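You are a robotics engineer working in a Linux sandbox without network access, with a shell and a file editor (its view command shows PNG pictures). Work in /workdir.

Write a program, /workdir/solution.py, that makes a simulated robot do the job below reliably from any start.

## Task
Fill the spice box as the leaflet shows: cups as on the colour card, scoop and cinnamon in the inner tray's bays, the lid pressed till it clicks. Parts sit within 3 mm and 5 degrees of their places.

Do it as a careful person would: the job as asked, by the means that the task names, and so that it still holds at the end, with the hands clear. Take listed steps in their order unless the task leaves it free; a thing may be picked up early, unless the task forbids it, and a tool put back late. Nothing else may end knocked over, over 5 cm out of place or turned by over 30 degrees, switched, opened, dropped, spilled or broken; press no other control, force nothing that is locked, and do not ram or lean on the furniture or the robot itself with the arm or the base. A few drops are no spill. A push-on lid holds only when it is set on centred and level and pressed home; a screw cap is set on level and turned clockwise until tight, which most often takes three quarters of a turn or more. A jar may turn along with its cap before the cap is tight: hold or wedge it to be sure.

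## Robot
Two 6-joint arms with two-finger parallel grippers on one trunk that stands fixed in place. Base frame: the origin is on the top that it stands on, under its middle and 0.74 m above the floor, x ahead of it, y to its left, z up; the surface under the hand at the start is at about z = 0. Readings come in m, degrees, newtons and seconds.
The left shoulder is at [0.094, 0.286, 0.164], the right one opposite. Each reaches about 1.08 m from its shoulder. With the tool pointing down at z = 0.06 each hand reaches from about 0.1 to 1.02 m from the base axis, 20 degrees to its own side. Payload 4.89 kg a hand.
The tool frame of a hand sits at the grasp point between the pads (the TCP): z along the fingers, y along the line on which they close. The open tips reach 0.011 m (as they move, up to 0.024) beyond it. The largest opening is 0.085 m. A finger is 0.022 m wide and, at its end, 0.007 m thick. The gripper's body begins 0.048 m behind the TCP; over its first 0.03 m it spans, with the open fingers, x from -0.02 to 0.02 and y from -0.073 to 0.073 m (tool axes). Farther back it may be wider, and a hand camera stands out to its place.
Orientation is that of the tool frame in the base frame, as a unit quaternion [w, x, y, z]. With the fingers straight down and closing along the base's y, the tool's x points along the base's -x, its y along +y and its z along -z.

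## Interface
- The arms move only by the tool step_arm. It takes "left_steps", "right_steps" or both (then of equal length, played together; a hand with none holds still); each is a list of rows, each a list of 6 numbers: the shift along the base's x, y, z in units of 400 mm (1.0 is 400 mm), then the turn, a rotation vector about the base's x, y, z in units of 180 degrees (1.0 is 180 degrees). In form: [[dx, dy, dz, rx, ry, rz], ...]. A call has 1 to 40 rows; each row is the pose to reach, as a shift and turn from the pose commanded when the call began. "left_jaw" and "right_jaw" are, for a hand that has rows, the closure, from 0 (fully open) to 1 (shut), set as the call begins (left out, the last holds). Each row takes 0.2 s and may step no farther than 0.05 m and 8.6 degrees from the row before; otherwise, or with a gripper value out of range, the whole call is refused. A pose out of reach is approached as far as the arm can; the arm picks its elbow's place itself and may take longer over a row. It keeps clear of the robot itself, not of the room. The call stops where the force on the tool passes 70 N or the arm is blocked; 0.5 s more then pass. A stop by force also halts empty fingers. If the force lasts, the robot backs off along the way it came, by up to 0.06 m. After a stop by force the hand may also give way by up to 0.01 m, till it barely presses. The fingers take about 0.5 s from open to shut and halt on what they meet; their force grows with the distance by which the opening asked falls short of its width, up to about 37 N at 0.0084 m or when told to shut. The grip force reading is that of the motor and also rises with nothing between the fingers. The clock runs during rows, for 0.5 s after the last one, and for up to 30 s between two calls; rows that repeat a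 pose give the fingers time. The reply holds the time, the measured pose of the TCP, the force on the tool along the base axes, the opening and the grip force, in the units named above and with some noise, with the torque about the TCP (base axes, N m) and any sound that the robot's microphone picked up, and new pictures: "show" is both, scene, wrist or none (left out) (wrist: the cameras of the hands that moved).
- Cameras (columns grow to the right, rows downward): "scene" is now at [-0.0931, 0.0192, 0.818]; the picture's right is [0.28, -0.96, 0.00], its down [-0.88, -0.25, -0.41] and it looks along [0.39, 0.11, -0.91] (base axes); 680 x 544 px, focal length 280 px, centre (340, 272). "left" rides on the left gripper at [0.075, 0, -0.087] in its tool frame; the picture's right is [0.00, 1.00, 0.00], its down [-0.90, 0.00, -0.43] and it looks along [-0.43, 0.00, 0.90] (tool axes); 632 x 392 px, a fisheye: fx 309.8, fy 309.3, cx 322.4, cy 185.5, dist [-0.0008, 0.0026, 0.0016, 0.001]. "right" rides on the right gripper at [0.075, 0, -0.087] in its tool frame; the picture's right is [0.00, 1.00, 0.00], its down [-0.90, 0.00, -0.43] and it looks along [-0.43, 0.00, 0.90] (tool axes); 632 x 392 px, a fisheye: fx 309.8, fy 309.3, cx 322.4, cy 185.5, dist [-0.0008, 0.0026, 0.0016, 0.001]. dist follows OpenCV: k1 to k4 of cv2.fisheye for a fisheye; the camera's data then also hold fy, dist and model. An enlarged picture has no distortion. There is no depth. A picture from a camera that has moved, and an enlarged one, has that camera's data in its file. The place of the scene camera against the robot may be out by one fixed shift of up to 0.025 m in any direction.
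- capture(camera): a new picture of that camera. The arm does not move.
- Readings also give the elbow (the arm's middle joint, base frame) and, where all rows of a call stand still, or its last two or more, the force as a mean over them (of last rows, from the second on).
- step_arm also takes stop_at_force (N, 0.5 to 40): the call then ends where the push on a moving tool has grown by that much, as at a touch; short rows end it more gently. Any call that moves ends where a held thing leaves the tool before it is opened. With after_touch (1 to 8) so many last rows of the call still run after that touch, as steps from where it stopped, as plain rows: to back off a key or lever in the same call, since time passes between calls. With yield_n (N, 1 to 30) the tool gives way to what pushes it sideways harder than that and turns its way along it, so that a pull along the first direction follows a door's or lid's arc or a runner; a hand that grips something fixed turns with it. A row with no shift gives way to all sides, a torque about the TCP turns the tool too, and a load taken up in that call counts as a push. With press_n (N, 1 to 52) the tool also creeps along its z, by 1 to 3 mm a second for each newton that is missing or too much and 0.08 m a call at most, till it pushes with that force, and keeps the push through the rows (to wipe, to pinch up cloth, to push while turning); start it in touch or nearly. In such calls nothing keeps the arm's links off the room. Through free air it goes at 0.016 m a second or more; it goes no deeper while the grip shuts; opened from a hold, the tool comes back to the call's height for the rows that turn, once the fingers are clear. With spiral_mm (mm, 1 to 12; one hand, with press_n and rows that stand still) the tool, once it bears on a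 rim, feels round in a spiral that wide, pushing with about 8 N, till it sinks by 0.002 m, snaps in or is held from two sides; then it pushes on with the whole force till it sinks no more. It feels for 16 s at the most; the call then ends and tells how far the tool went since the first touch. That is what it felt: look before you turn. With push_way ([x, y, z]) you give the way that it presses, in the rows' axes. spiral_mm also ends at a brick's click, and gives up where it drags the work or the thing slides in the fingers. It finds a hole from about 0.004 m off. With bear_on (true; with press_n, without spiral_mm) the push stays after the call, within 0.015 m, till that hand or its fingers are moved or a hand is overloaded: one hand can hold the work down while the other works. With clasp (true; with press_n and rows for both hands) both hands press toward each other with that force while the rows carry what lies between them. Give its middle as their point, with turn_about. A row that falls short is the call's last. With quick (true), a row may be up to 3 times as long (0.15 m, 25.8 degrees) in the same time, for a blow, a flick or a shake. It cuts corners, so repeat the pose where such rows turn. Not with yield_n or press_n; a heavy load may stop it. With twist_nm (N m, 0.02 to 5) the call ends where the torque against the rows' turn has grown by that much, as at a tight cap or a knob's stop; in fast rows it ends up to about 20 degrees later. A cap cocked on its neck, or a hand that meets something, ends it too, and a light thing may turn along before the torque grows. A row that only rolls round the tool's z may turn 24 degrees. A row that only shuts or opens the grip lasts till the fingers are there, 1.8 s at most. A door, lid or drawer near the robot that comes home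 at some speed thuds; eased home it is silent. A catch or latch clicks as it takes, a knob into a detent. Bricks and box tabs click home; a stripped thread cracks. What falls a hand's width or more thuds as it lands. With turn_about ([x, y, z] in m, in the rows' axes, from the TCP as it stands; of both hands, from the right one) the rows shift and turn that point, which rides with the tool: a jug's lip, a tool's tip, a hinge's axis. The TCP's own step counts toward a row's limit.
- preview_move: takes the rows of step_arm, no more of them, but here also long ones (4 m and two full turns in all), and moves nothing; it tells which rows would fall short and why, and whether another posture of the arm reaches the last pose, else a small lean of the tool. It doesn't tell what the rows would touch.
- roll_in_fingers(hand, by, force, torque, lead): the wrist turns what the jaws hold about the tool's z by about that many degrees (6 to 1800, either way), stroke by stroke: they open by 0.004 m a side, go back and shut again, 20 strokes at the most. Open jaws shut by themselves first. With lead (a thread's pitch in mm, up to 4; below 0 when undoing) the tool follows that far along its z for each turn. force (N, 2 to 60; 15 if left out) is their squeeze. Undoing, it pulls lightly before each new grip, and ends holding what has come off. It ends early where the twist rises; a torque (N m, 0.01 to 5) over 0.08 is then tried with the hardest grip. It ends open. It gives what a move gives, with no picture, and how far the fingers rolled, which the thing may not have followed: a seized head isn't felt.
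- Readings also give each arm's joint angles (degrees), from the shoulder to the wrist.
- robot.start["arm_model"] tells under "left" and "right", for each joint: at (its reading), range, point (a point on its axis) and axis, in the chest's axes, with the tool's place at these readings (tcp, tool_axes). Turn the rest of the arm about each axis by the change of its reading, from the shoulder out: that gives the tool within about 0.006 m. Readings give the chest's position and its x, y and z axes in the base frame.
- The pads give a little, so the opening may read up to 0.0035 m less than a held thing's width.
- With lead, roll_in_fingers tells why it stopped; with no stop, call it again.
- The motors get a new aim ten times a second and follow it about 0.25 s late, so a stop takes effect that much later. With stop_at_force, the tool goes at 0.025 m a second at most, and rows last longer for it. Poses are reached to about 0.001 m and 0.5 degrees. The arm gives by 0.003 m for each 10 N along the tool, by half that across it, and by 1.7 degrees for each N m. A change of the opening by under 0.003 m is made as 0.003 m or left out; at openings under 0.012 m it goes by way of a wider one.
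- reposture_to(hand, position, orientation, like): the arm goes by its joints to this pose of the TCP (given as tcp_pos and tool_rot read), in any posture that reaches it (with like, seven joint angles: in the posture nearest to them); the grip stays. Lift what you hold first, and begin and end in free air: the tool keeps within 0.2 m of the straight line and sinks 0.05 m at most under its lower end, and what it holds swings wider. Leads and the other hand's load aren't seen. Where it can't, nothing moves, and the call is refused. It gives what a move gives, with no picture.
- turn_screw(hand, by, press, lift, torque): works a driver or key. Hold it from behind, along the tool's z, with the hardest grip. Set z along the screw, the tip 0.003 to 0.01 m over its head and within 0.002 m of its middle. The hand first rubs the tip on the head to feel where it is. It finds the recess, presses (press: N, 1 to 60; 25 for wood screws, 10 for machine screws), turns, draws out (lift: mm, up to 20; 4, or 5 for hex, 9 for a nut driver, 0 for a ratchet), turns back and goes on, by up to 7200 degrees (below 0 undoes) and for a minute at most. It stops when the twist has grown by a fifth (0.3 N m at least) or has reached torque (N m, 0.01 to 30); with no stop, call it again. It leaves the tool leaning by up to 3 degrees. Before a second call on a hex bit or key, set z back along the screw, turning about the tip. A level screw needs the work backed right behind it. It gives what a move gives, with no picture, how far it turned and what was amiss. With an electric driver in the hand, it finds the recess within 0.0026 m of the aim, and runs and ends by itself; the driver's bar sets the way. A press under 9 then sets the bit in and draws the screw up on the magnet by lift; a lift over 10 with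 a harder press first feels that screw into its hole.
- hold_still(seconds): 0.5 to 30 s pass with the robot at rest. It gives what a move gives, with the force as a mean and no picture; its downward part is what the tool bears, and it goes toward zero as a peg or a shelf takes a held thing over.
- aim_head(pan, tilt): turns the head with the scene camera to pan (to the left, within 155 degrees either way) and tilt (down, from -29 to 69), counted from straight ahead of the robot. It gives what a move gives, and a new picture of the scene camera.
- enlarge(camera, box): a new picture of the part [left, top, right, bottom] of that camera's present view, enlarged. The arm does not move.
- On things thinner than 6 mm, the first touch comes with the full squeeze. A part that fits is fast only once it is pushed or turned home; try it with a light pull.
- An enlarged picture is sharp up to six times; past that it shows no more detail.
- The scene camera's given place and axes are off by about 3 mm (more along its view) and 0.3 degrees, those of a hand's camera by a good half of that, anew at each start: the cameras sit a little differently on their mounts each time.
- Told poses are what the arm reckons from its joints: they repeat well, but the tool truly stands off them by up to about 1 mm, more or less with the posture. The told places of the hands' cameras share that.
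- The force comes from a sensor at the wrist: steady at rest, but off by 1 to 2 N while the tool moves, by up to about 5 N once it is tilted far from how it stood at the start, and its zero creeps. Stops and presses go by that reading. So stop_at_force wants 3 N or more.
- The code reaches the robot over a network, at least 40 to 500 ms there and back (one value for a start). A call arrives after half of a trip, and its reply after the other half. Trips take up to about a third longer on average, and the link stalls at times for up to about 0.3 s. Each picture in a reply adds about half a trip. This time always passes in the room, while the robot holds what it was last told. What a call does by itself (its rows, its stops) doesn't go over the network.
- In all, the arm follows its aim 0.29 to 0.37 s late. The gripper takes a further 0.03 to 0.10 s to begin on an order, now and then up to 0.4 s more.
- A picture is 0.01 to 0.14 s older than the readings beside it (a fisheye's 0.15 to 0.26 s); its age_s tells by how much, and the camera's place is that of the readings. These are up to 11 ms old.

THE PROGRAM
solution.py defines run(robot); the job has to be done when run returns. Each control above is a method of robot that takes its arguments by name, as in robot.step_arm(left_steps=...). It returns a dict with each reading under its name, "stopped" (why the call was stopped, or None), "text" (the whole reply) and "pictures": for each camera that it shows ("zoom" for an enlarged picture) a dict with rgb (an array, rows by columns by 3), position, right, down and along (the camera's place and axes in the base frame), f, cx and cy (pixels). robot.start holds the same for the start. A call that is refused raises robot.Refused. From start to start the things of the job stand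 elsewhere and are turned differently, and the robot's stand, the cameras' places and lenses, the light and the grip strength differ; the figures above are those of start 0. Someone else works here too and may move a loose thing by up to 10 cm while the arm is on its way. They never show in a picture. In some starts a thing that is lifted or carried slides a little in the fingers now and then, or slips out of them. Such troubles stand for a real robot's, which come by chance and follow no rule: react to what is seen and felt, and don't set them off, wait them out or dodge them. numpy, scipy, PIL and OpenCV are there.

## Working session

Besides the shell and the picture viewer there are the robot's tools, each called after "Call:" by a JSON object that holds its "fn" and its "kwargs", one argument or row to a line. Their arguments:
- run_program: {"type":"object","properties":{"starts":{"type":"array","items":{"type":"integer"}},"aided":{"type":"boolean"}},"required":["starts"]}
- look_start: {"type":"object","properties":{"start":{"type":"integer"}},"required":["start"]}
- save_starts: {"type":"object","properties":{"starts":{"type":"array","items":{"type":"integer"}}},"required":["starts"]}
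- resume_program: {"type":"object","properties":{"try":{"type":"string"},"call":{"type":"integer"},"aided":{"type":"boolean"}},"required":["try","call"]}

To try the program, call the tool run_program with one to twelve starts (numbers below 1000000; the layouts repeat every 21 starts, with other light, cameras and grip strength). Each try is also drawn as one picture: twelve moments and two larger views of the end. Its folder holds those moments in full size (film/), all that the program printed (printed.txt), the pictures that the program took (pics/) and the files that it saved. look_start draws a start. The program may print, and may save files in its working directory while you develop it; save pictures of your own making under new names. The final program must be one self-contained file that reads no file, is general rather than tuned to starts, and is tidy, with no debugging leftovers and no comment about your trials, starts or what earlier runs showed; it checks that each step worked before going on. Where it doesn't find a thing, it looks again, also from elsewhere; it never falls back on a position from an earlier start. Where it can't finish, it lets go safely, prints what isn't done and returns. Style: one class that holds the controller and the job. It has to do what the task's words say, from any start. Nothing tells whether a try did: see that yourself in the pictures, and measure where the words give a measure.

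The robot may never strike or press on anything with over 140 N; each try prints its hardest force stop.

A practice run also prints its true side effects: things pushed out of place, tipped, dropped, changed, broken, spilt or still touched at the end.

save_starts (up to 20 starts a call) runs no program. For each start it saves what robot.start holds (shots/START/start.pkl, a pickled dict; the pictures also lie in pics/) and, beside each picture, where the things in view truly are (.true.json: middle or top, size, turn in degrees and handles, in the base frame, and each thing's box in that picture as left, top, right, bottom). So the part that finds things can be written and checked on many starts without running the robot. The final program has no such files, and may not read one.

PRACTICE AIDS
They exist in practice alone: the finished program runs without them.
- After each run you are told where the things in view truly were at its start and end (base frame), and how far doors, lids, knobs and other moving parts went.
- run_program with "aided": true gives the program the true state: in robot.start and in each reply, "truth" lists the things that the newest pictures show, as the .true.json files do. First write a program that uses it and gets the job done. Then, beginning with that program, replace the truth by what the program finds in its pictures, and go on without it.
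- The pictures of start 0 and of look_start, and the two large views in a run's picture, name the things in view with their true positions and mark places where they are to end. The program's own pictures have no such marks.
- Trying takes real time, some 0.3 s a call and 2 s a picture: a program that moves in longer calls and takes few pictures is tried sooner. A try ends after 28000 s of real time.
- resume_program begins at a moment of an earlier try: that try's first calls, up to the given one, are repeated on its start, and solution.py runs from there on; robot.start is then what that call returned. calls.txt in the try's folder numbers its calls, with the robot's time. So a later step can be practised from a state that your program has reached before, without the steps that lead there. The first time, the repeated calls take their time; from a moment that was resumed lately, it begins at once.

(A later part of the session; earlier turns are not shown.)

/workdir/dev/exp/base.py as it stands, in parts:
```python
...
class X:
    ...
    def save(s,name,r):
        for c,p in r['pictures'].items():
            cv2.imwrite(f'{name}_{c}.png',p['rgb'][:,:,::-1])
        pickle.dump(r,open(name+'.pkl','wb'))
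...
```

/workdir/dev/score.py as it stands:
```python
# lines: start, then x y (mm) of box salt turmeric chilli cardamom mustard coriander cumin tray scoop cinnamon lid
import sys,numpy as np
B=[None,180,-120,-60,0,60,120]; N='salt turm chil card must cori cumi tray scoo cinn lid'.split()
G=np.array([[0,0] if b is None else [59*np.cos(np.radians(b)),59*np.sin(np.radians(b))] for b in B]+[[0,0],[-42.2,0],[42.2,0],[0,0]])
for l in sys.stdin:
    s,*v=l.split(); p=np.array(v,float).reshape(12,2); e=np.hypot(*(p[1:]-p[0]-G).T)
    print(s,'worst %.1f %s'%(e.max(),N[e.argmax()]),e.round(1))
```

Call:
{"fn": "run_program", "kwargs": {
  "starts": [5051,5052,5053,5054,5055,5056,5057,5058,5059,5060,70414,70415],
  "aided": false
}}

```text
start 5051: the program ran to its end; ended at 580 s after 463 calls; force stops 0; side effects: none; picture: runs/042_start5051/film.png
truly, at the start (base frame, m): spice box middle [0.298, 0.1, 0.037], turned -90.0 degrees; salt cup middle [0.082, 0.116, 0.019], turned 159.0 degrees; turmeric cup middle [0.206, 0.41, 0.019], turned -106.0 degrees; chilli cup middle [0.38, 0.398, 0.019], turned 104.0 degrees; cardamom cup middle [0.481, 0.392, 0.019], turned 171.0 degrees; mustard seed cup middle [0.441, 0.5, 0.019], turned -95.0 degrees; coriander cup middle [0.073, 0.221, 0.019], turned 88.0 degrees; cumin cup middle [0.412, 0.272, 0.019], turned -127.0 degrees; inner tray middle [0.222, -0.14, 0.014], turned -79.0 degrees; spice scoop middle [0.173, -0.319, 0.007], turned -178.0 degrees; cinnamon bundle middle [0.322, -0.296, 0.009], turned -3.0 degrees; spice box lid middle [0.473, -0.04, 0.02], turned -90.0 degrees; spice box leaflet middle [0.661, 0.362, 0.133], turned -86.0 degrees; colour card middle [0.682, -0.085,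 0.124], turned -90.0 degrees
truly, at the end (base frame, m): spice box middle [0.298, 0.1, 0.037], turned -90.0 degrees; salt cup middle [0.298, 0.1, 0.023], turned 175.0 degrees; turmeric cup middle [0.238, 0.1, 0.023], turned -107.0 degrees; chilli cup middle [0.268, 0.049, 0.023], turned 89.0 degrees; cardamom cup middle [0.328, 0.049, 0.023], turned 141.0 degrees; mustard seed cup middle [0.358, 0.1, 0.023], turned -94.0 degrees; coriander cup middle [0.328, 0.151, 0.023], turned 74.0 degrees; cumin cup middle [0.268, 0.151, 0.023], turned -157.0 degrees; inner tray middle [0.299, 0.1, 0.056], turned -90.0 degrees; spice scoop middle [0.256, 0.1, 0.052], turned -90.0 degrees; cinnamon bundle middle [0.34, 0.101, 0.054], turned -90.0 degrees; spice box lid middle [0.298, 0.1, 0.082], turned -90.0 degrees
The spice box is filled and its lid has clicked shut.

start 5052: the program ran to its end; ended at 634 s after 422 calls; force stops 0; side effects: none; picture: runs/042_start5052/film.png
truly, at the start (base frame, m): spice box middle [0.292, 0.077, 0.037], turned -88.0 degrees; salt cup middle [0.484, 0.256, 0.019], turned 39.0 degrees; turmeric cup middle [0.377, 0.347, 0.019], turned 79.0 degrees; chilli cup middle [0.391, 0.23, 0.019], turned -100.0 degrees; cardamom cup middle [0.478, 0.486, 0.019], turned 0.0 degrees; mustard seed cup middle [0.235, 0.551, 0.019], turned 13.0 degrees; coriander cup middle [0.287, 0.412, 0.019], turned 110.0 degrees; cumin cup middle [0.077, 0.14, 0.019], turned 8.0 degrees; inner tray middle [0.161, -0.127, 0.014], turned -2.0 degrees; spice scoop middle [0.306, -0.224, 0.007], turned -137.0 degrees; cinnamon bundle middle [0.21, -0.279, 0.009], turned -41.0 degrees; spice box lid middle [0.473, -0.04, 0.02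], turned -90.0 degrees; colour card middle [0.682, -0.085, 0.124], turned -90.0 degrees; spice box leaflet middle [0.662, 0.311, 0.133], turned -88.0 degrees
truly, at the end (base frame, m): spice box middle [0.292, 0.078, 0.037], turned -88.0 degrees; salt cup middle [0.293, 0.077, 0.023], turned 39.0 degrees; turmeric cup middle [0.234, 0.077, 0.023], turned 79.0 degrees; chilli cup middle [0.262, 0.025, 0.023], turned -115.0 degrees; cardamom cup middle [0.323, 0.026, 0.023], turned -61.0 degrees; mustard seed cup middle [0.353, 0.078, 0.023], turned 13.0 degrees; coriander cup middle [0.321, 0.13, 0.023], turned 110.0 degrees; cumin cup middle [0.263, 0.128, 0.023], turned 23.0 degrees; inner tray middle [0.294, 0.077, 0.056], turned 90.0 degrees; spice scoop middle [0.252, 0.078, 0.052], turned -89.0 degrees; cinnamon bundle middle [0.335, 0.078, 0.054], turned -90.0 degrees; spice box lid middle [0.292, 0.078, 0.082], turned -90.0 degrees
The spice box is filled and its lid has clicked shut.

start 5053: the program ran to its end; ended at 520 s after 401 calls; force stops 0; side effects: none; picture: runs/042_start5053/film.png
truly, at the start (base frame, m): spice box middle [0.292, 0.069, 0.037], turned -94.0 degrees; salt cup middle [0.116, 0.096, 0.019], turned -130.0 degrees; turmeric cup middle [0.25, 0.566, 0.019], turned -161.0 degrees; chilli cup middle [0.445, 0.477, 0.019], turned 159.0 degrees; cardamom cup middle [0.382, 0.265, 0.019], turned -107.0 degrees; mustard seed cup middle [0.073, 0.213, 0.019], turned -19.0 degrees; coriander cup middle [0.415, 0.371, 0.019], turned -66.0 degrees; cumin cup middle [0.469, 0.145, 0.019], turned 98.0 degrees; inner tray middle [0.174, -0.156, 0.014], turned -99.0 degrees; spice scoop middle [0.487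, -0.287, 0.007], turned 115.0 degrees; cinnamon bundle middle [0.316, -0.183, 0.009], turned -71.0 degrees; spice box lid middle [0.473, -0.04, 0.02], turned -90.0 degrees; spice box leaflet middle [0.649, 0.332, 0.133], turned -89.0 degrees; colour card middle [0.682, -0.085, 0.124], turned -90.0 degrees
truly, at the end (base frame, m): spice box middle [0.292, 0.069, 0.037], turned -94.0 degrees; salt cup middle [0.293, 0.068, 0.023], turned -99.0 degrees; turmeric cup middle [0.234, 0.069, 0.023], turned 169.0 degrees; chilli cup middle [0.264, 0.018, 0.023], turned 158.0 degrees; cardamom cup middle [0.322, 0.018, 0.023], turned -108.0 degrees; mustard seed cup middle [0.352, 0.07, 0.023], turned 26.0 degrees; coriander cup middle [0.322, 0.12, 0.023], turned -20.0 degrees; cumin cup middle [0.263, 0.12, 0.023], turned 86.0 degrees; inner tray middle [0.293, 0.069, 0.056], turned -90.0 degrees; spice scoop middle [0.251, 0.068, 0.052], turned -90.0 degrees; cinnamon bundle middle [0.336, 0.07, 0.054], turned -90.0 degrees; spice box lid middle [0.292, 0.069, 0.082], turned -90.0 degrees
The spice box is filled and its lid has clicked shut.

start 5054: the program ran to its end; ended at 673 s after 464 calls; force stops 0; side effects: none; picture: runs/042_start5054/film.png
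truly, at the start (base frame, m): spice box middle [0.298, 0.1, 0.037], turned -90.0 degrees; salt cup middle [0.327, 0.316, 0.019], turned -115.0 degrees; chilli cup middle [0.477, 0.068, 0.019], turned 89.0 degrees; cardamom cup middle [0.446, 0.181, 0.019], turned 3.0 degrees; mustard seed cup middle [0.228, 0.379, 0.019], turned -92.0 degrees; coriander cup middle [0.441, 0.37, 0.019], turned -148.0 degrees; cumin cup middle [0.103, 0.044, 0.019], turned -169.0 degrees; inner tray middle [0.211, -0.133, 0.014], turned 58.0 degrees; spice scoop middle [0.19, -0.312, 0.007], turned 124.0 degrees; cinnamon bundle middle [0.296, -0.342, 0.009], turned 42.0 degrees; spice box lid middle [0.467, -0.085, 0.02], turned -86.0 degrees; colour card middle [0.682, -0.085, 0.124], turned -90.0 degrees; spice box leaflet middle [0.647, 0.355, 0.133], turned -97.0 degrees
truly, at the end (base frame, m): spice box middle [0.298, 0.1, 0.037], turned -90.0 degrees; salt cup middle [0.299, 0.099, 0.023], turned -115.0 degrees; turmeric cup middle [0.24, 0.1, 0.023], turned -131.0 degrees; chilli cup middle [0.269, 0.049, 0.023], turned 14.0 degrees; cardamom cup middle [0.329, 0.049, 0.023], turned 4.0 degrees; mustard seed cup middle [0.359, 0.1, 0.023], turned -93.0 degrees; coriander cup middle [0.329, 0.152, 0.023], turned -88.0 degrees; cumin cup middle [0.27, 0.151, 0.023], turned -80.0 degrees; inner tray middle [0.299, 0.1, 0.056], turned 90.0 degrees; spice scoop middle [0.258, 0.1, 0.052], turned -90.0 degrees; cinnamon bundle middle [0.342, 0.1, 0.054], turned 90.0 degrees; spice box lid middle [0.298, 0.1, 0.082], turned -87.0 degrees
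The spice box is filled and its lid has clicked shut.

start 5055: the program ran to its end; ended at 724 s after 522 calls; force stops 0; side effects: none; picture: runs/042_start5055/film.png
truly, at the start (base frame, m): spice box middle [0.237, 0.152, 0.037], turned -91.0 degrees; salt cup middle [0.195, 0.31, 0.019], turned -118.0 degrees; turmeric cup middle [0.312, 0.522, 0.019], turned -26.0 degrees; chilli cup middle [0.196, 0.402, 0.019], turned 127.0 degrees; cardamom cup middle [0.373, 0.614, 0.019], turned -74.0 degrees; mustard seed cup middle [0.289, 0.385, 0.019], turned -152.0 degrees; coriander cup middle [0.427, 0.312, 0.019], turned 119.0 degrees; cumin cup middle [0.173, 0.51, 0.019], turned -105.0 degrees; inner tray middle [0.192, -0.095, 0.014], turned 173.0 degrees; spice scoop middle [0.043, -0.258, 0.007], turned 179.0 degrees; cinnamon bundle middle [0.283, -0.28, 0.009], turned 150.0 degrees; spice box lid middle [0.423, 0.01, 0.02], turned -90.0 degrees; colour card middle [0.632, -0.035, 0.124], turned -90.0 degrees; spice box leaflet middle [0.6, 0.388, 0.133], turned -96.0 degrees
truly, at the end (base frame, m): spice box middle [0.238, 0.152, 0.037], turned -91.0 degrees; salt cup middle [0.237, 0.151, 0.023], turned -163.0 degrees; turmeric cup middle [0.178, 0.152, 0.023], turned -26.0 degrees; chilli cup middle [0.208, 0.1, 0.023], turned -142.0 degrees; cardamom cup middle [0.267, 0.101, 0.023], turned -73.0 degrees; mustard seed cup middle [0.297, 0.153, 0.023], turned -154.0 degrees; coriander cup middle [0.267, 0.202, 0.023], turned 119.0 degrees; cumin cup middle [0.209, 0.202, 0.023], turned -104.0 degrees; inner tray middle [0.239, 0.153, 0.056], turned -90.0 degrees; spice scoop middle [0.196, 0.152, 0.052], turned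 -90.0 degrees; cinnamon bundle middle [0.279, 0.153, 0.054], turned 90.0 degrees; spice box lid middle [0.238, 0.152, 0.082], turned -90.0 degrees
The spice box is filled and its lid has clicked shut.

start 5056: the program ran to its end; ended at 548 s after 422 calls; force stops 0; side effects: none; picture: runs/042_start5056/film.png
truly, at the start (base frame, m): spice box middle [0.28, 0.027, 0.037], turned -101.0 degrees; salt cup middle [0.35, 0.196, 0.019], turned 26.0 degrees; turmeric cup middle [0.355, 0.385, 0.019], turned -62.0 degrees; chilli cup middle [0.347, 0.277, 0.019], turned 90.0 degrees; cardamom cup middle [0.235, 0.43, 0.019], turned -27.0 degrees; mustard seed cup middle [0.409, 0.508, 0.019], turned -16.0 degrees; coriander cup middle [0.193, 0.336, 0.019], turned 24.0 degrees; cumin cup middle [0.462, 0.116, 0.019], turned 52.0 degrees; inner tray middle [0.242, -0.212, 0.014], turned -20.0 degrees; spice scoop middle [0.22, -0.411, 0.007], turned 23.0 degrees; cinnamon bundle middle [0.196, -0.501, 0.009], turned -94.0 degrees; spice box lid middle [0.473, -0.14, 0.02], turned -90.0 degrees; spice box leaflet middle [0.646, 0.207, 0.133], turned -96.0 degrees; colour card middle [0.682, -0.185, 0.124], turned -90.0 degrees
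truly, at the end (base frame, m): spice box middle [0.281, 0.027, 0.037], turned -101.0 degrees; salt cup middle [0.281, 0.027, 0.023], turned 26.0 degrees; turmeric cup middle [0.222, 0.027, 0.023], turned -63.0 degrees; chilli cup middle [0.251, -0.025, 0.023], turned 75.0 degrees; cardamom cup middle [0.309, -0.024, 0.023], turned 17.0 degrees; mustard seed cup middle [0.34, 0.027, 0.023], turned -17.0 degrees; coriander cup middle [0.311, 0.077, 0.023], turned -5.0 degrees; cumin cup middle [0.251, 0.078, 0.023], turned 52.0 degrees; inner tray middle [0.281, 0.027, 0.056], turned -90.0 degrees; spice scoop middle [0.239, 0.028, 0.052], turned -91.0 degrees; cinnamon bundle middle [0.323, 0.026, 0.054], turned 91.0 degrees; spice box lid middle [0.281, 0.027, 0.082], turned -90.0 degrees; colour card middle [0.682, -0.185, 0.124], turned -90.0 degrees
The spice box is filled and its lid has clicked shut.

start 5057: the program ran to its end; ended at 572 s after 422 calls; force stops 0; side effects: none; picture: runs/042_start5057/film.png
truly, at the start (base frame, m): spice box middle [0.217, 0.132, 0.037], turned 3.0 degrees; salt cup middle [0.386, 0.123, 0.019], turned 154.0 degrees; turmeric cup middle [0.455, 0.469, 0.019], turned -55.0 degrees; chilli cup middle [0.15, 0.309, 0.019], turned 127.0 degrees; cardamom cup middle [0.477, 0.191, 0.019], turned 113.0 degrees; mustard seed cup middle [0.051, 0.214, 0.019], turned -26.0 degrees; coriander cup middle [0.331, 0.392, 0.019], turned -18.0 degrees; cumin cup middle [0.38, 0.252, 0.019], turned 106.0 degrees; inner tray middle [0.229, -0.124, 0.014], turned -97.0 degrees; spice scoop middle [0.419, -0.302, 0.007], turned 30.0 degrees; cinnamon bundle middle [0.541, -0.317, 0.009], turned -14.0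 degrees; spice box lid middle [0.473, -0.04, 0.02], turned -90.0 degrees; spice box leaflet middle [0.651, 0.332, 0.133], turned -88.0 degrees; colour card middle [0.682, -0.085, 0.124], turned -90.0 degrees
truly, at the end (base frame, m): spice box middle [0.218, 0.132, 0.037], turned 3.0 degrees; salt cup middle [0.218, 0.133, 0.023], turned 123.0 degrees; turmeric cup middle [0.158, 0.132, 0.023], turned -55.0 degrees; chilli cup middle [0.188, 0.08, 0.023], turned -138.0 degrees; cardamom cup middle [0.246, 0.082, 0.023], turned 113.0 degrees; mustard seed cup middle [0.276, 0.133, 0.023], turned 19.0 degrees; coriander cup middle [0.247, 0.184, 0.023], turned 12.0 degrees; cumin cup middle [0.187, 0.183, 0.023], turned 106.0 degrees; inner tray middle [0.217, 0.132, 0.056], turned -90.0 degrees; spice scoop middle [0.175, 0.132, 0.052], turned -92.0 degrees; cinnamon bundle middle [0.259, 0.132, 0.054], turned -90.0 degrees; spice box lid middle [0.218, 0.132, 0.082], turned -90.0 degrees
The spice box is filled and its lid has clicked shut.

start 5058: the program ran to its end; ended at 593 s after 434 calls; force stops 0; side effects: none; picture: runs/042_start5058/film.png
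truly, at the start (base frame, m): spice box middle [0.293, -0.004, 0.037], turned -88.0 degrees; salt cup middle [0.368, 0.222, 0.019], turned 176.0 degrees; turmeric cup middle [0.497, 0.389, 0.019], turned -50.0 degrees; chilli cup middle [0.271, 0.204, 0.019], turned -98.0 degrees; cardamom cup middle [0.459, 0.277, 0.019], turned 169.0 degrees; mustard seed cup middle [0.178, 0.476, 0.019], turned -55.0 degrees; coriander cup middle [0.069, 0.204, 0.019], turned 147.0 degrees; cumin cup middle [0.466, 0.125, 0.019], turned -21.0 degrees; inner tray middle [0.399, -0.45, 0.014], turned 84.0 degrees; spice scoop middle [0.265, -0.154, 0.007], turned -167.0 degrees; cinnamon bundle middle [0.172, -0.191, 0.009], turned 176.0 degrees; spice box lid middle [0.473, -0.14, 0.02], turned -90.0 degrees; colour card middle [0.682, -0.185, 0.124], turned -90.0 degrees; spice box leaflet middle [0.658, 0.201, 0.133], turned -89.0 degrees
truly, at the end (base frame, m): spice box middle [0.293, -0.004, 0.037], turned -88.0 degrees; salt cup middle [0.293, -0.005, 0.023], turned 176.0 degrees; turmeric cup middle [0.235, -0.003, 0.023], turned -51.0 degrees; chilli cup middle [0.263, -0.055, 0.023], turned -142.0 degrees; cardamom cup middle [0.322, -0.055, 0.023], turned 168.0 degrees; mustard seed cup middle [0.353, -0.004, 0.023], turned -56.0 degrees; coriander cup middle [0.322, 0.047, 0.023], turned 132.0 degrees; cumin cup middle [0.263, 0.047, 0.023], turned -20.0 degrees; inner tray middle [0.294, -0.003, 0.056], turned 90.0 degrees; spice scoop middle [0.252, -0.004, 0.052], turned -90.0 degrees; cinnamon bundle middle [0.335, -0.004, 0.054], turned 89.0 degrees; spice box lid middle [0.293, -0.004, 0.082], turned -90.0 degrees; colour card middle [0.682, -0.185, 0.124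], turned -90.0 degrees
The spice box is filled and its lid has clicked shut.

start 5059: the program ran to its end; ended at 510 s after 372 calls; force stops 0; side effects: none; picture: runs/042_start5059/film.png
truly, at the start (base frame, m): spice box middle [0.221, 0.022, 0.037], turned -166.0 degrees; salt cup middle [0.293, 0.349, 0.019], turned 130.0 degrees; turmeric cup middle [0.052, 0.229, 0.019], turned 160.0 degrees; chilli cup middle [0.449, 0.329, 0.019], turned -34.0 degrees; cardamom cup middle [0.05, 0.116, 0.019], turned -155.0 degrees; mustard seed cup middle [0.447, 0.192, 0.019], turned -146.0 degrees; coriander cup middle [0.433, 0.07, 0.019], turned 117.0 degrees; cumin cup middle [0.395, 0.447, 0.019], turned -164.0 degrees; inner tray middle [0.151, -0.237, 0.014], turned -112.0 degrees; spice scoop middle [0.391, -0.372, 0.007], turned -122.0 degrees; cinnamon bundle middle [0.264, -0.469, 0.009], turned -125.0 degrees; spice box lid middle [0.469, -0.203, 0.02], turned -90.0 degrees; spice box leaflet middle [0.634, 0.227, 0.133], turned -92.0 degrees; colour card middle [0.682, -0.185, 0.124], turned -90.0 degrees
truly, at the end (base frame, m): spice box middle [0.222, 0.023, 0.037], turned -166.0 degrees; salt cup middle [0.222, 0.022, 0.023], turned 101.0 degrees; turmeric cup middle [0.163, 0.023, 0.023], turned 85.0 degrees; chilli cup middle [0.192, -0.029, 0.023], turned -35.0 degrees; cardamom cup middle [0.253, -0.028, 0.023], turned -111.0 degrees; mustard seed cup middle [0.281, 0.023, 0.023], turned -132.0 degrees; coriander cup middle [0.252, 0.074, 0.023], turned 118.0 degrees; cumin cup middle [0.192, 0.074, 0.023], turned -165.0 degrees; inner tray middle [0.221, 0.022, 0.056], turned -90.0 degrees; spice scoop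 middle [0.18, 0.022, 0.052], turned -90.0 degrees; cinnamon bundle middle [0.263, 0.022, 0.054], turned -89.0 degrees; spice box lid middle [0.222, 0.023, 0.082], turned -90.0 degrees; colour card middle [0.682, -0.185, 0.124], turned -90.0 degrees
The spice box is filled and its lid has clicked shut.

start 5060: the program ran to its end; ended at 589 s after 445 calls; force stops 0; side effects: none; picture: runs/042_start5060/film.png
truly, at the start (base frame, m): spice box middle [0.255, 0.043, 0.037], turned -172.0 degrees; salt cup middle [0.369, 0.202, 0.019], turned 106.0 degrees; turmeric cup middle [0.473, 0.415, 0.019], turned -4.0 degrees; chilli cup middle [0.273, 0.242, 0.019], turned -32.0 degrees; cardamom cup middle [0.422, 0.119, 0.019], turned -175.0 degrees; mustard seed cup middle [0.431, 0.293, 0.019], turned 61.0 degrees; coriander cup middle [0.079, 0.116, 0.019], turned 98.0 degrees; cumin cup middle [0.063, 0.22, 0.019], turned 3.0 degrees; inner tray middle [0.175, -0.243, 0.014], turned 93.0 degrees; spice scoop middle [0.41, -0.386, 0.007], turned 50.0 degrees; cinnamon bundle middle [0.226, -0.425, 0.009], turned 158.0 degrees; spice box lid middle [0.414, -0.222, 0.02], turned -82.0 degrees; spice box leaflet middle [0.656, 0.241, 0.133], turned -92.0 degrees; colour card middle [0.682, -0.185, 0.124], turned -90.0 degrees
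truly, at the end (base frame, m): spice box middle [0.256, 0.043, 0.037], turned -172.0 degrees; salt cup middle [0.256, 0.044, 0.023], turned 108.0 degrees; turmeric cup middle [0.197, 0.043, 0.023], turned -4.0 degrees; chilli cup middle [0.225, -0.007, 0.023], turned -62.0 degrees; cardamom cup middle [0.284, -0.007, 0.023], turned -174.0 degrees; mustard seed cup middle [0.316, 0.045, 0.023], turned 76.0 degrees; coriander cup middle [0.286, 0.094, 0.023], turned 100.0 degrees; cumin cup middle [0.226, 0.095, 0.023], turned 32.0 degrees; inner tray middle [0.256, 0.044, 0.056], turned 90.0 degrees; spice scoop middle [0.214, 0.044, 0.052], turned -90.0 degrees; cinnamon bundle middle [0.297, 0.043, 0.054], turned -92.0 degrees; spice box lid middle [0.256, 0.043, 0.082], turned -82.0 degrees; colour card middle [0.682, -0.185, 0.124], turned -90.0 degrees
The spice box is filled and its lid has clicked shut.

start 70414: the program ran to its end; ended at 723 s after 486 calls; force stops 0; side effects: none; picture: runs/042_start70414/film.png
truly, at the start (base frame, m): spice box middle [0.146, 0.198, 0.037], turned -31.0 degrees; salt cup middle [0.359, 0.276, 0.019], turned 93.0 degrees; turmeric cup middle [0.345, 0.111, 0.019], turned 1.0 degrees; chilli cup middle [0.463, 0.123, 0.019], turned -93.0 degrees; cardamom cup middle [0.188, 0.574, 0.019], turned -144.0 degrees; mustard seed cup middle [0.244, 0.386, 0.019], turned -146.0 degrees; coriander cup middle [0.417, 0.411, 0.019], turned 98.0 degrees; cumin cup middle [0.402, 0.545, 0.019], turned 5.0 degrees; inner tray middle [0.216, -0.086, 0.014], turned 53.0 degrees; spice scoop middle [0.447, -0.227, 0.007], turned -93.0 degrees; cinnamon bundle middle [0.24, -0.274, 0.009], turned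 -57.0 degrees; spice box lid middle [0.458, -0.038, 0.02], turned -90.0 degrees; colour card middle [0.677, -0.161, 0.124], turned -90.0 degrees; spice box leaflet middle [0.639, 0.289, 0.133], turned -88.0 degrees
truly, at the end (base frame, m): spice box middle [0.147, 0.198, 0.037], turned -31.0 degrees; salt cup middle [0.147, 0.198, 0.023], turned 50.0 degrees; turmeric cup middle [0.088, 0.198, 0.023], turned -29.0 degrees; chilli cup middle [0.117, 0.147, 0.023], turned -122.0 degrees; cardamom cup middle [0.177, 0.147, 0.023], turned 170.0 degrees; mustard seed cup middle [0.206, 0.197, 0.023], turned -147.0 degrees; coriander cup middle [0.177, 0.25, 0.023], turned 98.0 degrees; cumin cup middle [0.118, 0.249, 0.023], turned 20.0 degrees; inner tray middle [0.146, 0.198, 0.056], turned 90.0 degrees; spice scoop middle [0.105, 0.197, 0.052], turned -90.0 degrees; cinnamon bundle middle [0.188, 0.198, 0.054], turned -90.0 degrees; spice box lid middle [0.147, 0.198, 0.082], turned -90.0 degrees; colour card middle [0.677, -0.161, 0.124], turned -90.0 degrees
The spice box is filled and its lid has clicked shut.

start 70415: the program ran to its end; ended at 608 s after 430 calls; force stops 0; side effects: none; picture: runs/042_start70415/film.png
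truly, at the start (base frame, m): spice box middle [0.206, 0.13, 0.037], turned 168.0 degrees; salt cup middle [0.39, 0.125, 0.019], turned -56.0 degrees; turmeric cup middle [0.292, 0.567, 0.019], turned -151.0 degrees; chilli cup middle [0.439, 0.248, 0.019], turned 149.0 degrees; cardamom cup middle [0.388, 0.457, 0.019], turned 83.0 degrees; mustard seed cup middle [0.31, 0.362, 0.019], turned 167.0 degrees; coriander cup middle [0.21, 0.349, 0.019], turned -106.0 degrees; cumin cup middle [0.216, 0.464, 0.019], turned 110.0 degrees; inner tray middle [0.176, -0.117, 0.014], turned 85.0 degrees; spice scoop middle [0.238, -0.351, 0.007], turned -44.0 degrees; cinnamon bundle middle [0.398, -0.24, 0.009], turned -16.0 degrees; spice box lid middle [0.456, -0.043, 0.02], turned -92.0 degrees; colour card middle [0.682, -0.085, 0.124], turned -90.0 degrees; spice box leaflet middle [0.64, 0.294, 0.133], turned -87.0 degrees
truly, at the end (base frame, m): spice box middle [0.206, 0.13, 0.037], turned 168.0 degrees; salt cup middle [0.206, 0.129, 0.023], turned -56.0 degrees; turmeric cup middle [0.147, 0.13, 0.023], turned -152.0 degrees; chilli cup middle [0.176, 0.078, 0.023], turned 149.0 degrees; cardamom cup middle [0.236, 0.079, 0.023], turned 68.0 degrees; mustard seed cup middle [0.265, 0.13, 0.023], turned -178.0 degrees; coriander cup middle [0.236, 0.18, 0.023], turned -31.0 degrees; cumin cup middle [0.176, 0.182, 0.023], turned 95.0 degrees; inner tray middle [0.207, 0.13, 0.056], turned 90.0 degrees; spice scoop middle [0.164, 0.13, 0.052], turned -91.0 degrees; cinnamon bundle middle [0.248, 0.129, 0.054], turned -90.0 degrees; spice box lid middle [0.206, 0.13, 0.082], turned -91.0 degrees
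The spice box is filled and its lid has clicked shut.
```

```bash
cd /workdir; python dev/score.py <<'E'
5051 298 100 298 100 238 100 268 49 328 49 358 100 328 151 268 151 299 100 256 100 340 101 298 100
5052 292 78 293 77 234 77 262 25 323 26 353 78 321 130 263 128 294 77 252 78 335 78 292 78
5053 292 69 293 68 234 69 264 18 322 18 352 70 322 120 263 120 293 69 251 68 336 70 292 69
5054 298 100 299 99 240 100 269 49 329 49 359 100 329 152 270 151 299 100 258 100 342 100 298 100
5055 238 152 237 151 178 152 208 100 267 101 297 153 267 202 209 202 239 153 196 152 279 153 238 152
5056 281 27 281 27 222 27 251 -25 309 -24 340 27 311 77 251 78 281 27 239 28 323 26 281 27
5057 218 132 218 133 158 132 188 80 246 82 276 133 247 184 187 183 217 132 175 132 259 132 218 132
5058 293 -4 293 -5 235 -3 263 -55 322 -55 353 -4 322 47 263 47 294 -3 252 -4 335 -4 293 -4
5059 222 23 222 22 163 23 192 -29 253 -28 281 23 252 74 192 74 221 22 180 22 263 22 222 23
5060 256 43 256 44 197 43 225 -7 284 -7 316 45 286 94 226 95 256 44 214 44 297 43 256 43
70414 147 198 147 198 88 198 117 147 177 147 206 197 177 250 118 249 146 198 105 197 188 198 147 198
70415 206 130 206 129 147 130 176 78 236 79 265 130 236 180 176 182 207 130 164 130 248 129 206 130
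E
python - <<'E'
# how often was a thing looked for again / taken twice (from the call lists of the unaided tries)
import glob
for f in sorted(glob.glob('/workdir/runs/04[12]_*/calls.txt')):
    L=open(f).read().split('\n'); print(f.split('/')[-2],len(L),sum('capture' in l for l in L))
E
sed -n 1,5p runs/042_start5052/calls.txt; grep -i "heard\|thud\|stop" -r runs/042_start5055/calls.txt | head -5
```

```text
5051 worst 1.0 cinn [0.  1.  0.5 0.5 1.  0.5 0.5 1.  0.2 1.  0. ]
5052 worst 2.2 tray [1.4 1.4 2.  1.8 2.  1.  1.2 2.2 2.2 0.8 0. ]
5053 worst 2.1 cinn [1.4 1.  1.5 0.5 1.4 0.5 0.5 1.  1.6 2.1 0. ]
5054 worst 2.2 scoo [1.4 1.  0.5 1.5 2.  1.8 1.5 1.  2.2 1.8 0. ]
5055 worst 1.6 cinn [1.4 1.  1.  0.5 1.  1.2 1.2 1.4 0.2 1.6 0. ]
5056 worst 1.5 card [0.  0.  1.  1.5 0.  1.2 0.5 0.  1.  1.  0. ]
5057 worst 1.9 card [1.  1.  1.  1.9 1.4 1.  1.5 1.  0.8 1.2 0. ]
5058 worst 1.4 tray [1.  1.4 0.5 0.5 1.  0.5 0.5 1.4 1.2 0.2 0. ]
5059 worst 1.6 cinn [1.  0.  1.  1.5 0.  0.5 0.5 1.4 1.  1.6 0. ]
5060 worst 2.2 must [1.  0.  1.9 1.9 2.2 0.5 1.  1.  1.  1.2 0. ]
70414 worst 1.2 cinn [0.  0.  0.5 0.5 1.  1.  0.5 1.  1.  1.2 0. ]
70415 worst 1.2 cori [1.  0.  1.  0.5 0.  1.2 1.  1.  0.2 1.  0. ]
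041_start20 406 62
041_start5040 463 73
041_start5041 550 86
041_start5042 444 68
041_start5043 479 72
041_start5044 459 70
041_start5045 393 60
041_start5046 412 63
041_start5047 475 73
041_start5048 414 65
041_start5049 439 69
041_start5050 422 67
042_start5051 464 72
042_start5052 423 65
042_start5053 402 63
042_start5054 465 72
042_start5055 523 80
042_start5056 423 65
042_start5057 423 66
042_start5058 435 67
042_start5059 373 59
042_start5060 446 68
042_start70414 487 76
042_start70415 431 67
1 4.6 s step_arm
2 4.9 s preview_move
3 8.6 s step_arm
4 9.9 s hold_still
5 10.2 s capture
```

View /workdir/runs/042_start70415/film.png

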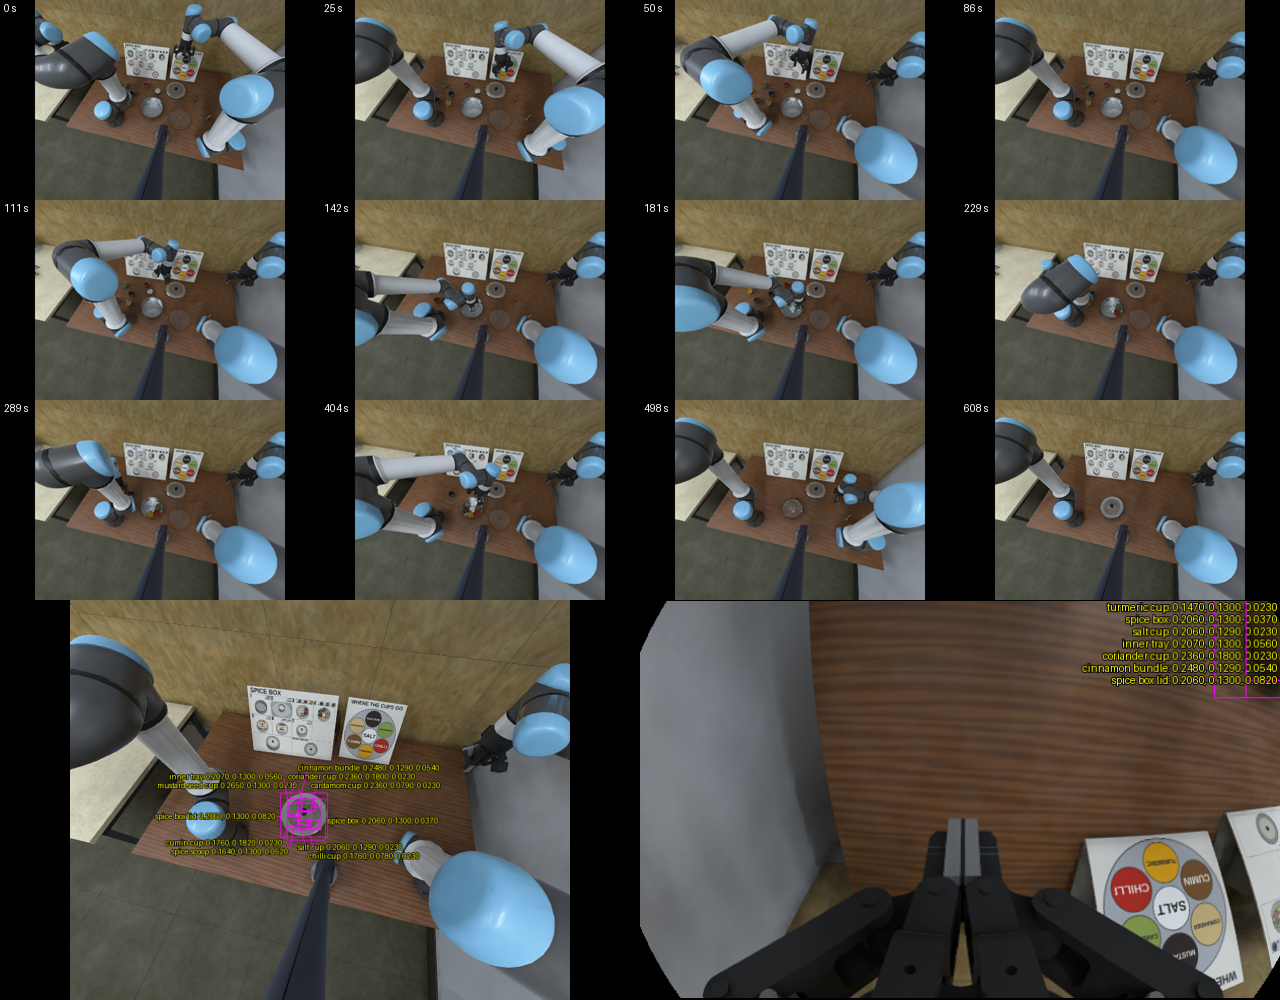

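```bash
cd /workdir; cat > dev/t_pat.py <<'E'
import glob,re,sys
for f in sorted(sum((glob.glob(f'/workdir/runs/{p}_*/calls.txt') for p in sys.argv[1:]),[])):
    s=''.join({'capture':'c','enlarge':'e'}.get(l.split()[-1],'') for l in open(f) if l.strip())
    print(f.split('/')[-2],re.sub(r'(cccce)+',lambda m:' %dT '%(len(m[0])//5),s))
E
python dev/t_pat.py 041 042; echo; python dev/t_pat.py 032 | head -3
python - <<'E'
from PIL import Image
import glob
f=sorted(glob.glob('/workdir/runs/041_start20/film/11_*'))[0]
im=Image.open(f); print(im.size); w,h=im.size
im.crop((int(w*.3),int(h*.1),int(w*.85),int(h*.65))).resize((1000,800),Image.LANCZOS).save('/workdir/pics/end20.png')
E
```

```text
041_start20 ceeeceeceeececeeeecececececece 2T ccece 10T 
041_start5040 ceceeceecceeeeceeccececececece 15T 
041_start5041 cceeeceeecceeecececececececece 1T ce 17T 
041_start5042 ceceeececceeeececeececececece 14T 
041_start5043 cceeecececeeeeceecececececece 15T 
041_start5044 ceceeeceecceeeeeccececececece 8T cccccc 5T 
041_start5045 ceeceeeceeeecceeeccececececece 12T 
041_start5046 ceceeeceeecceeceeececececece 13T 
041_start5047 cceeeceecceeeecceecececececece 15T 
041_start5048 ceceeeceeecceeeeececececece 4T ccece 9T 
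041_start5049 ceececeeeececeecececececececece 14T 
041_start5050 ceceeeceeeecceeecececececece 14T 
042_start5051 cececeeececeeeececececececece 15T 
042_start5052 ceceeceeecceeecececececececece 13T 
042_start5053 ceceeceeeeecceeeccececececece 4T ccece 8T 
042_start5054 ceceeceeececeeeeccececececece 15T 
042_start5055 ceceeceececeeecceeeececececece 17T 
042_start5056 ceeceeceecceeeeccecececececece 13T 
042_start5057 cceeeececceeeeeceececececece 2T ccece 11T 
042_start5058 ceceeeceeeececeeceecececececece 2T ccece 11T 
042_start5059 ceceeceececeeeeecececececece 12T 
042_start5060 ceeeceeceeececeeeceececececece 8T ce 6T 
042_start70414 cceeeeceecceeecececececececececcece 15T 
042_start70415 ceceeececceeeececeececececececcece 13T 

032_start1009 cceeeceeecceeecececececececece 12T ccc 6T 
032_start1011 cceeceececeeeeceecececececece 12T cc 1T ce 4T 
032_start1012 ceceeeceecceeeecceececececece 12T 
(640, 400)
```

View /workdir/pics/end20.png

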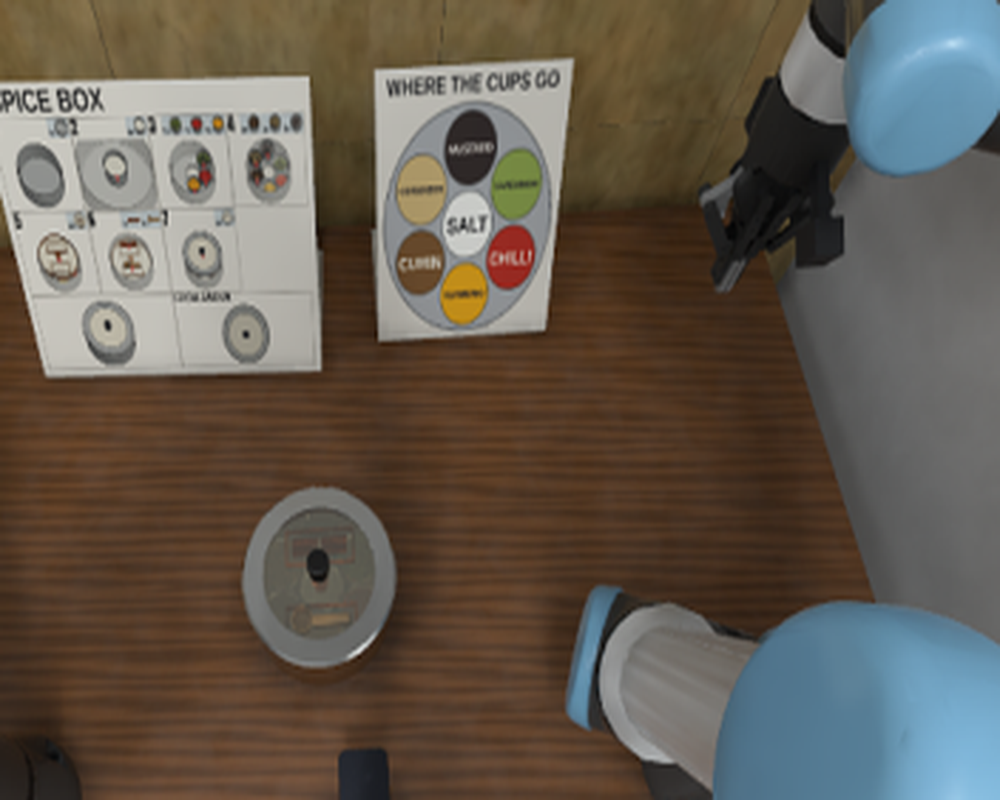

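```bash
cd /workdir; cat > dev/t_odd.py <<'E'
import glob,re,sys,cv2,numpy as np
def odd(run):
    L=[(int(l.split()[0]),l.split()[-1][0]) for l in open(f'/workdir/runs/{run}/calls.txt') if l.split()[-1] in('capture','enlarge')]
    s=''.join(k for _,k in L); first=s.index('cccce'); t=re.sub('cccce','TTTTT',s)
    idx=[i for i in range(first,len(s)) if t[i]!='T'] or [first-5,first-1]
    return [L[i][0] for i in range(idx[0]-int(sys.argv[2]),idx[-1]+1+int(sys.argv[3]))]
rows=[]
for run in sys.argv[4:]:
    for n in odd(run):
        f=glob.glob(f'/workdir/runs/{run}/pics/{n:03d}_*.png')
        if f:
            im=cv2.resize(cv2.imread(f[0]),(316,196),interpolation=cv2.INTER_AREA); cv2.putText(im,f'{run[9:]} {n}',(4,14),0,.5,(0,0,255),1); rows.append(im)
rows+=[np.zeros_like(rows[0])]*(-len(rows)%5)
cv2.imwrite(sys.argv[1],np.vstack([np.hstack(rows[i:i+5]) for i in range(0,len(rows),5)]))
E
python dev/t_odd.py pics/odd1.png 0 9 041_start5044; python dev/t_odd.py pics/odd2.png 5 3 041_start5041 042_start5060;  python dev/t_odd.py pics/odd3.png 0 0 041_start20 041_start5048 042_start5053 042_start5057 042_start5058 042_start70414 042_start70415
```

```text
(no output)
```

View /workdir/pics/odd1.png

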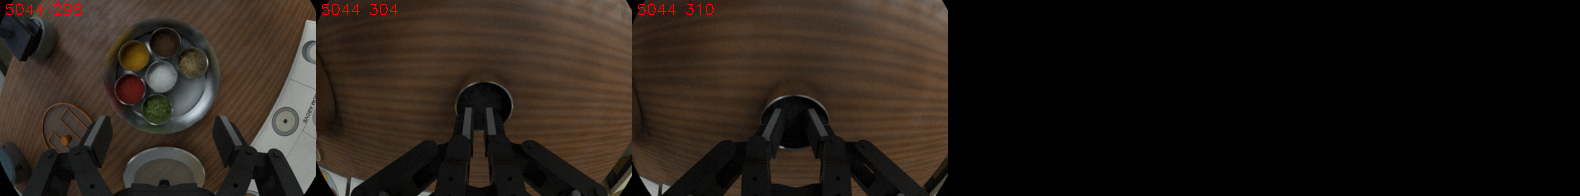

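View /workdir/pics/odd2.png

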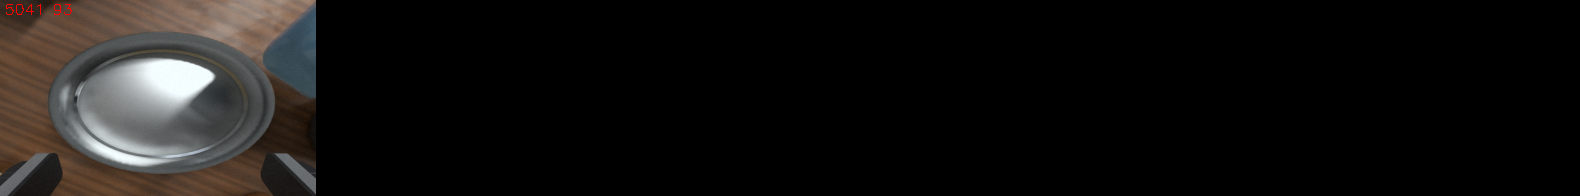

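View /workdir/pics/odd3.png

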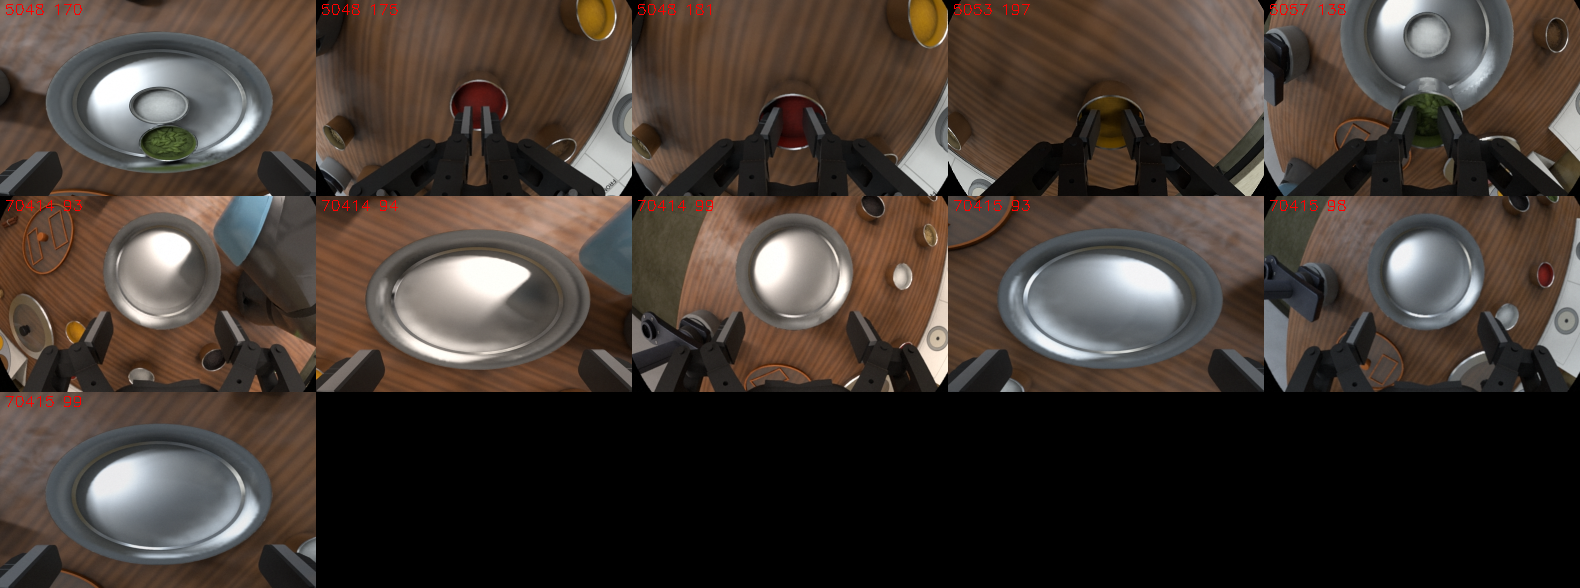

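```bash
cd /workdir; cat > dev/t_odd.py <<'E'
import glob,re,sys,cv2,numpy as np
rows=[]
for run in sys.argv[4:]:
    F=[f for f in sorted(glob.glob(f'/workdir/runs/{run}/pics/*.png')) if '/000_' not in f]
    s=''.join('e' if 'zoom' in f else 'c' for f in F); t=re.sub('cccce','TTTTT',s); first=t.index('T')
    idx=[i for i in range(first,len(s)) if t[i]!='T'] or [first-5,first-1]
    for f in F[idx[0]-int(sys.argv[2]):idx[-1]+1+int(sys.argv[3])]:
        im=cv2.resize(cv2.imread(f),(316,196),interpolation=cv2.INTER_AREA); cv2.putText(im,f'{run[9:]} {f.split("/")[-1][:-4]}',(4,14),0,.5,(0,255,255),1); rows.append(im)
    rows+=[np.zeros_like(rows[0])]*(-len(rows)%5)
cv2.imwrite(sys.argv[1],np.vstack([np.hstack(rows[i:i+5]) for i in range(0,len(rows),5)]))
E
python dev/t_odd.py pics/odd1.png 0 9 041_start5044; python dev/t_odd.py pics/odd2.png 5 3 041_start5041 042_start5060;  python dev/t_odd.py pics/odd3.png 0 0 041_start20 041_start5048 042_start5053 042_start5057 042_start5058 042_start70414 042_start70415
```

```text
(no output)
```

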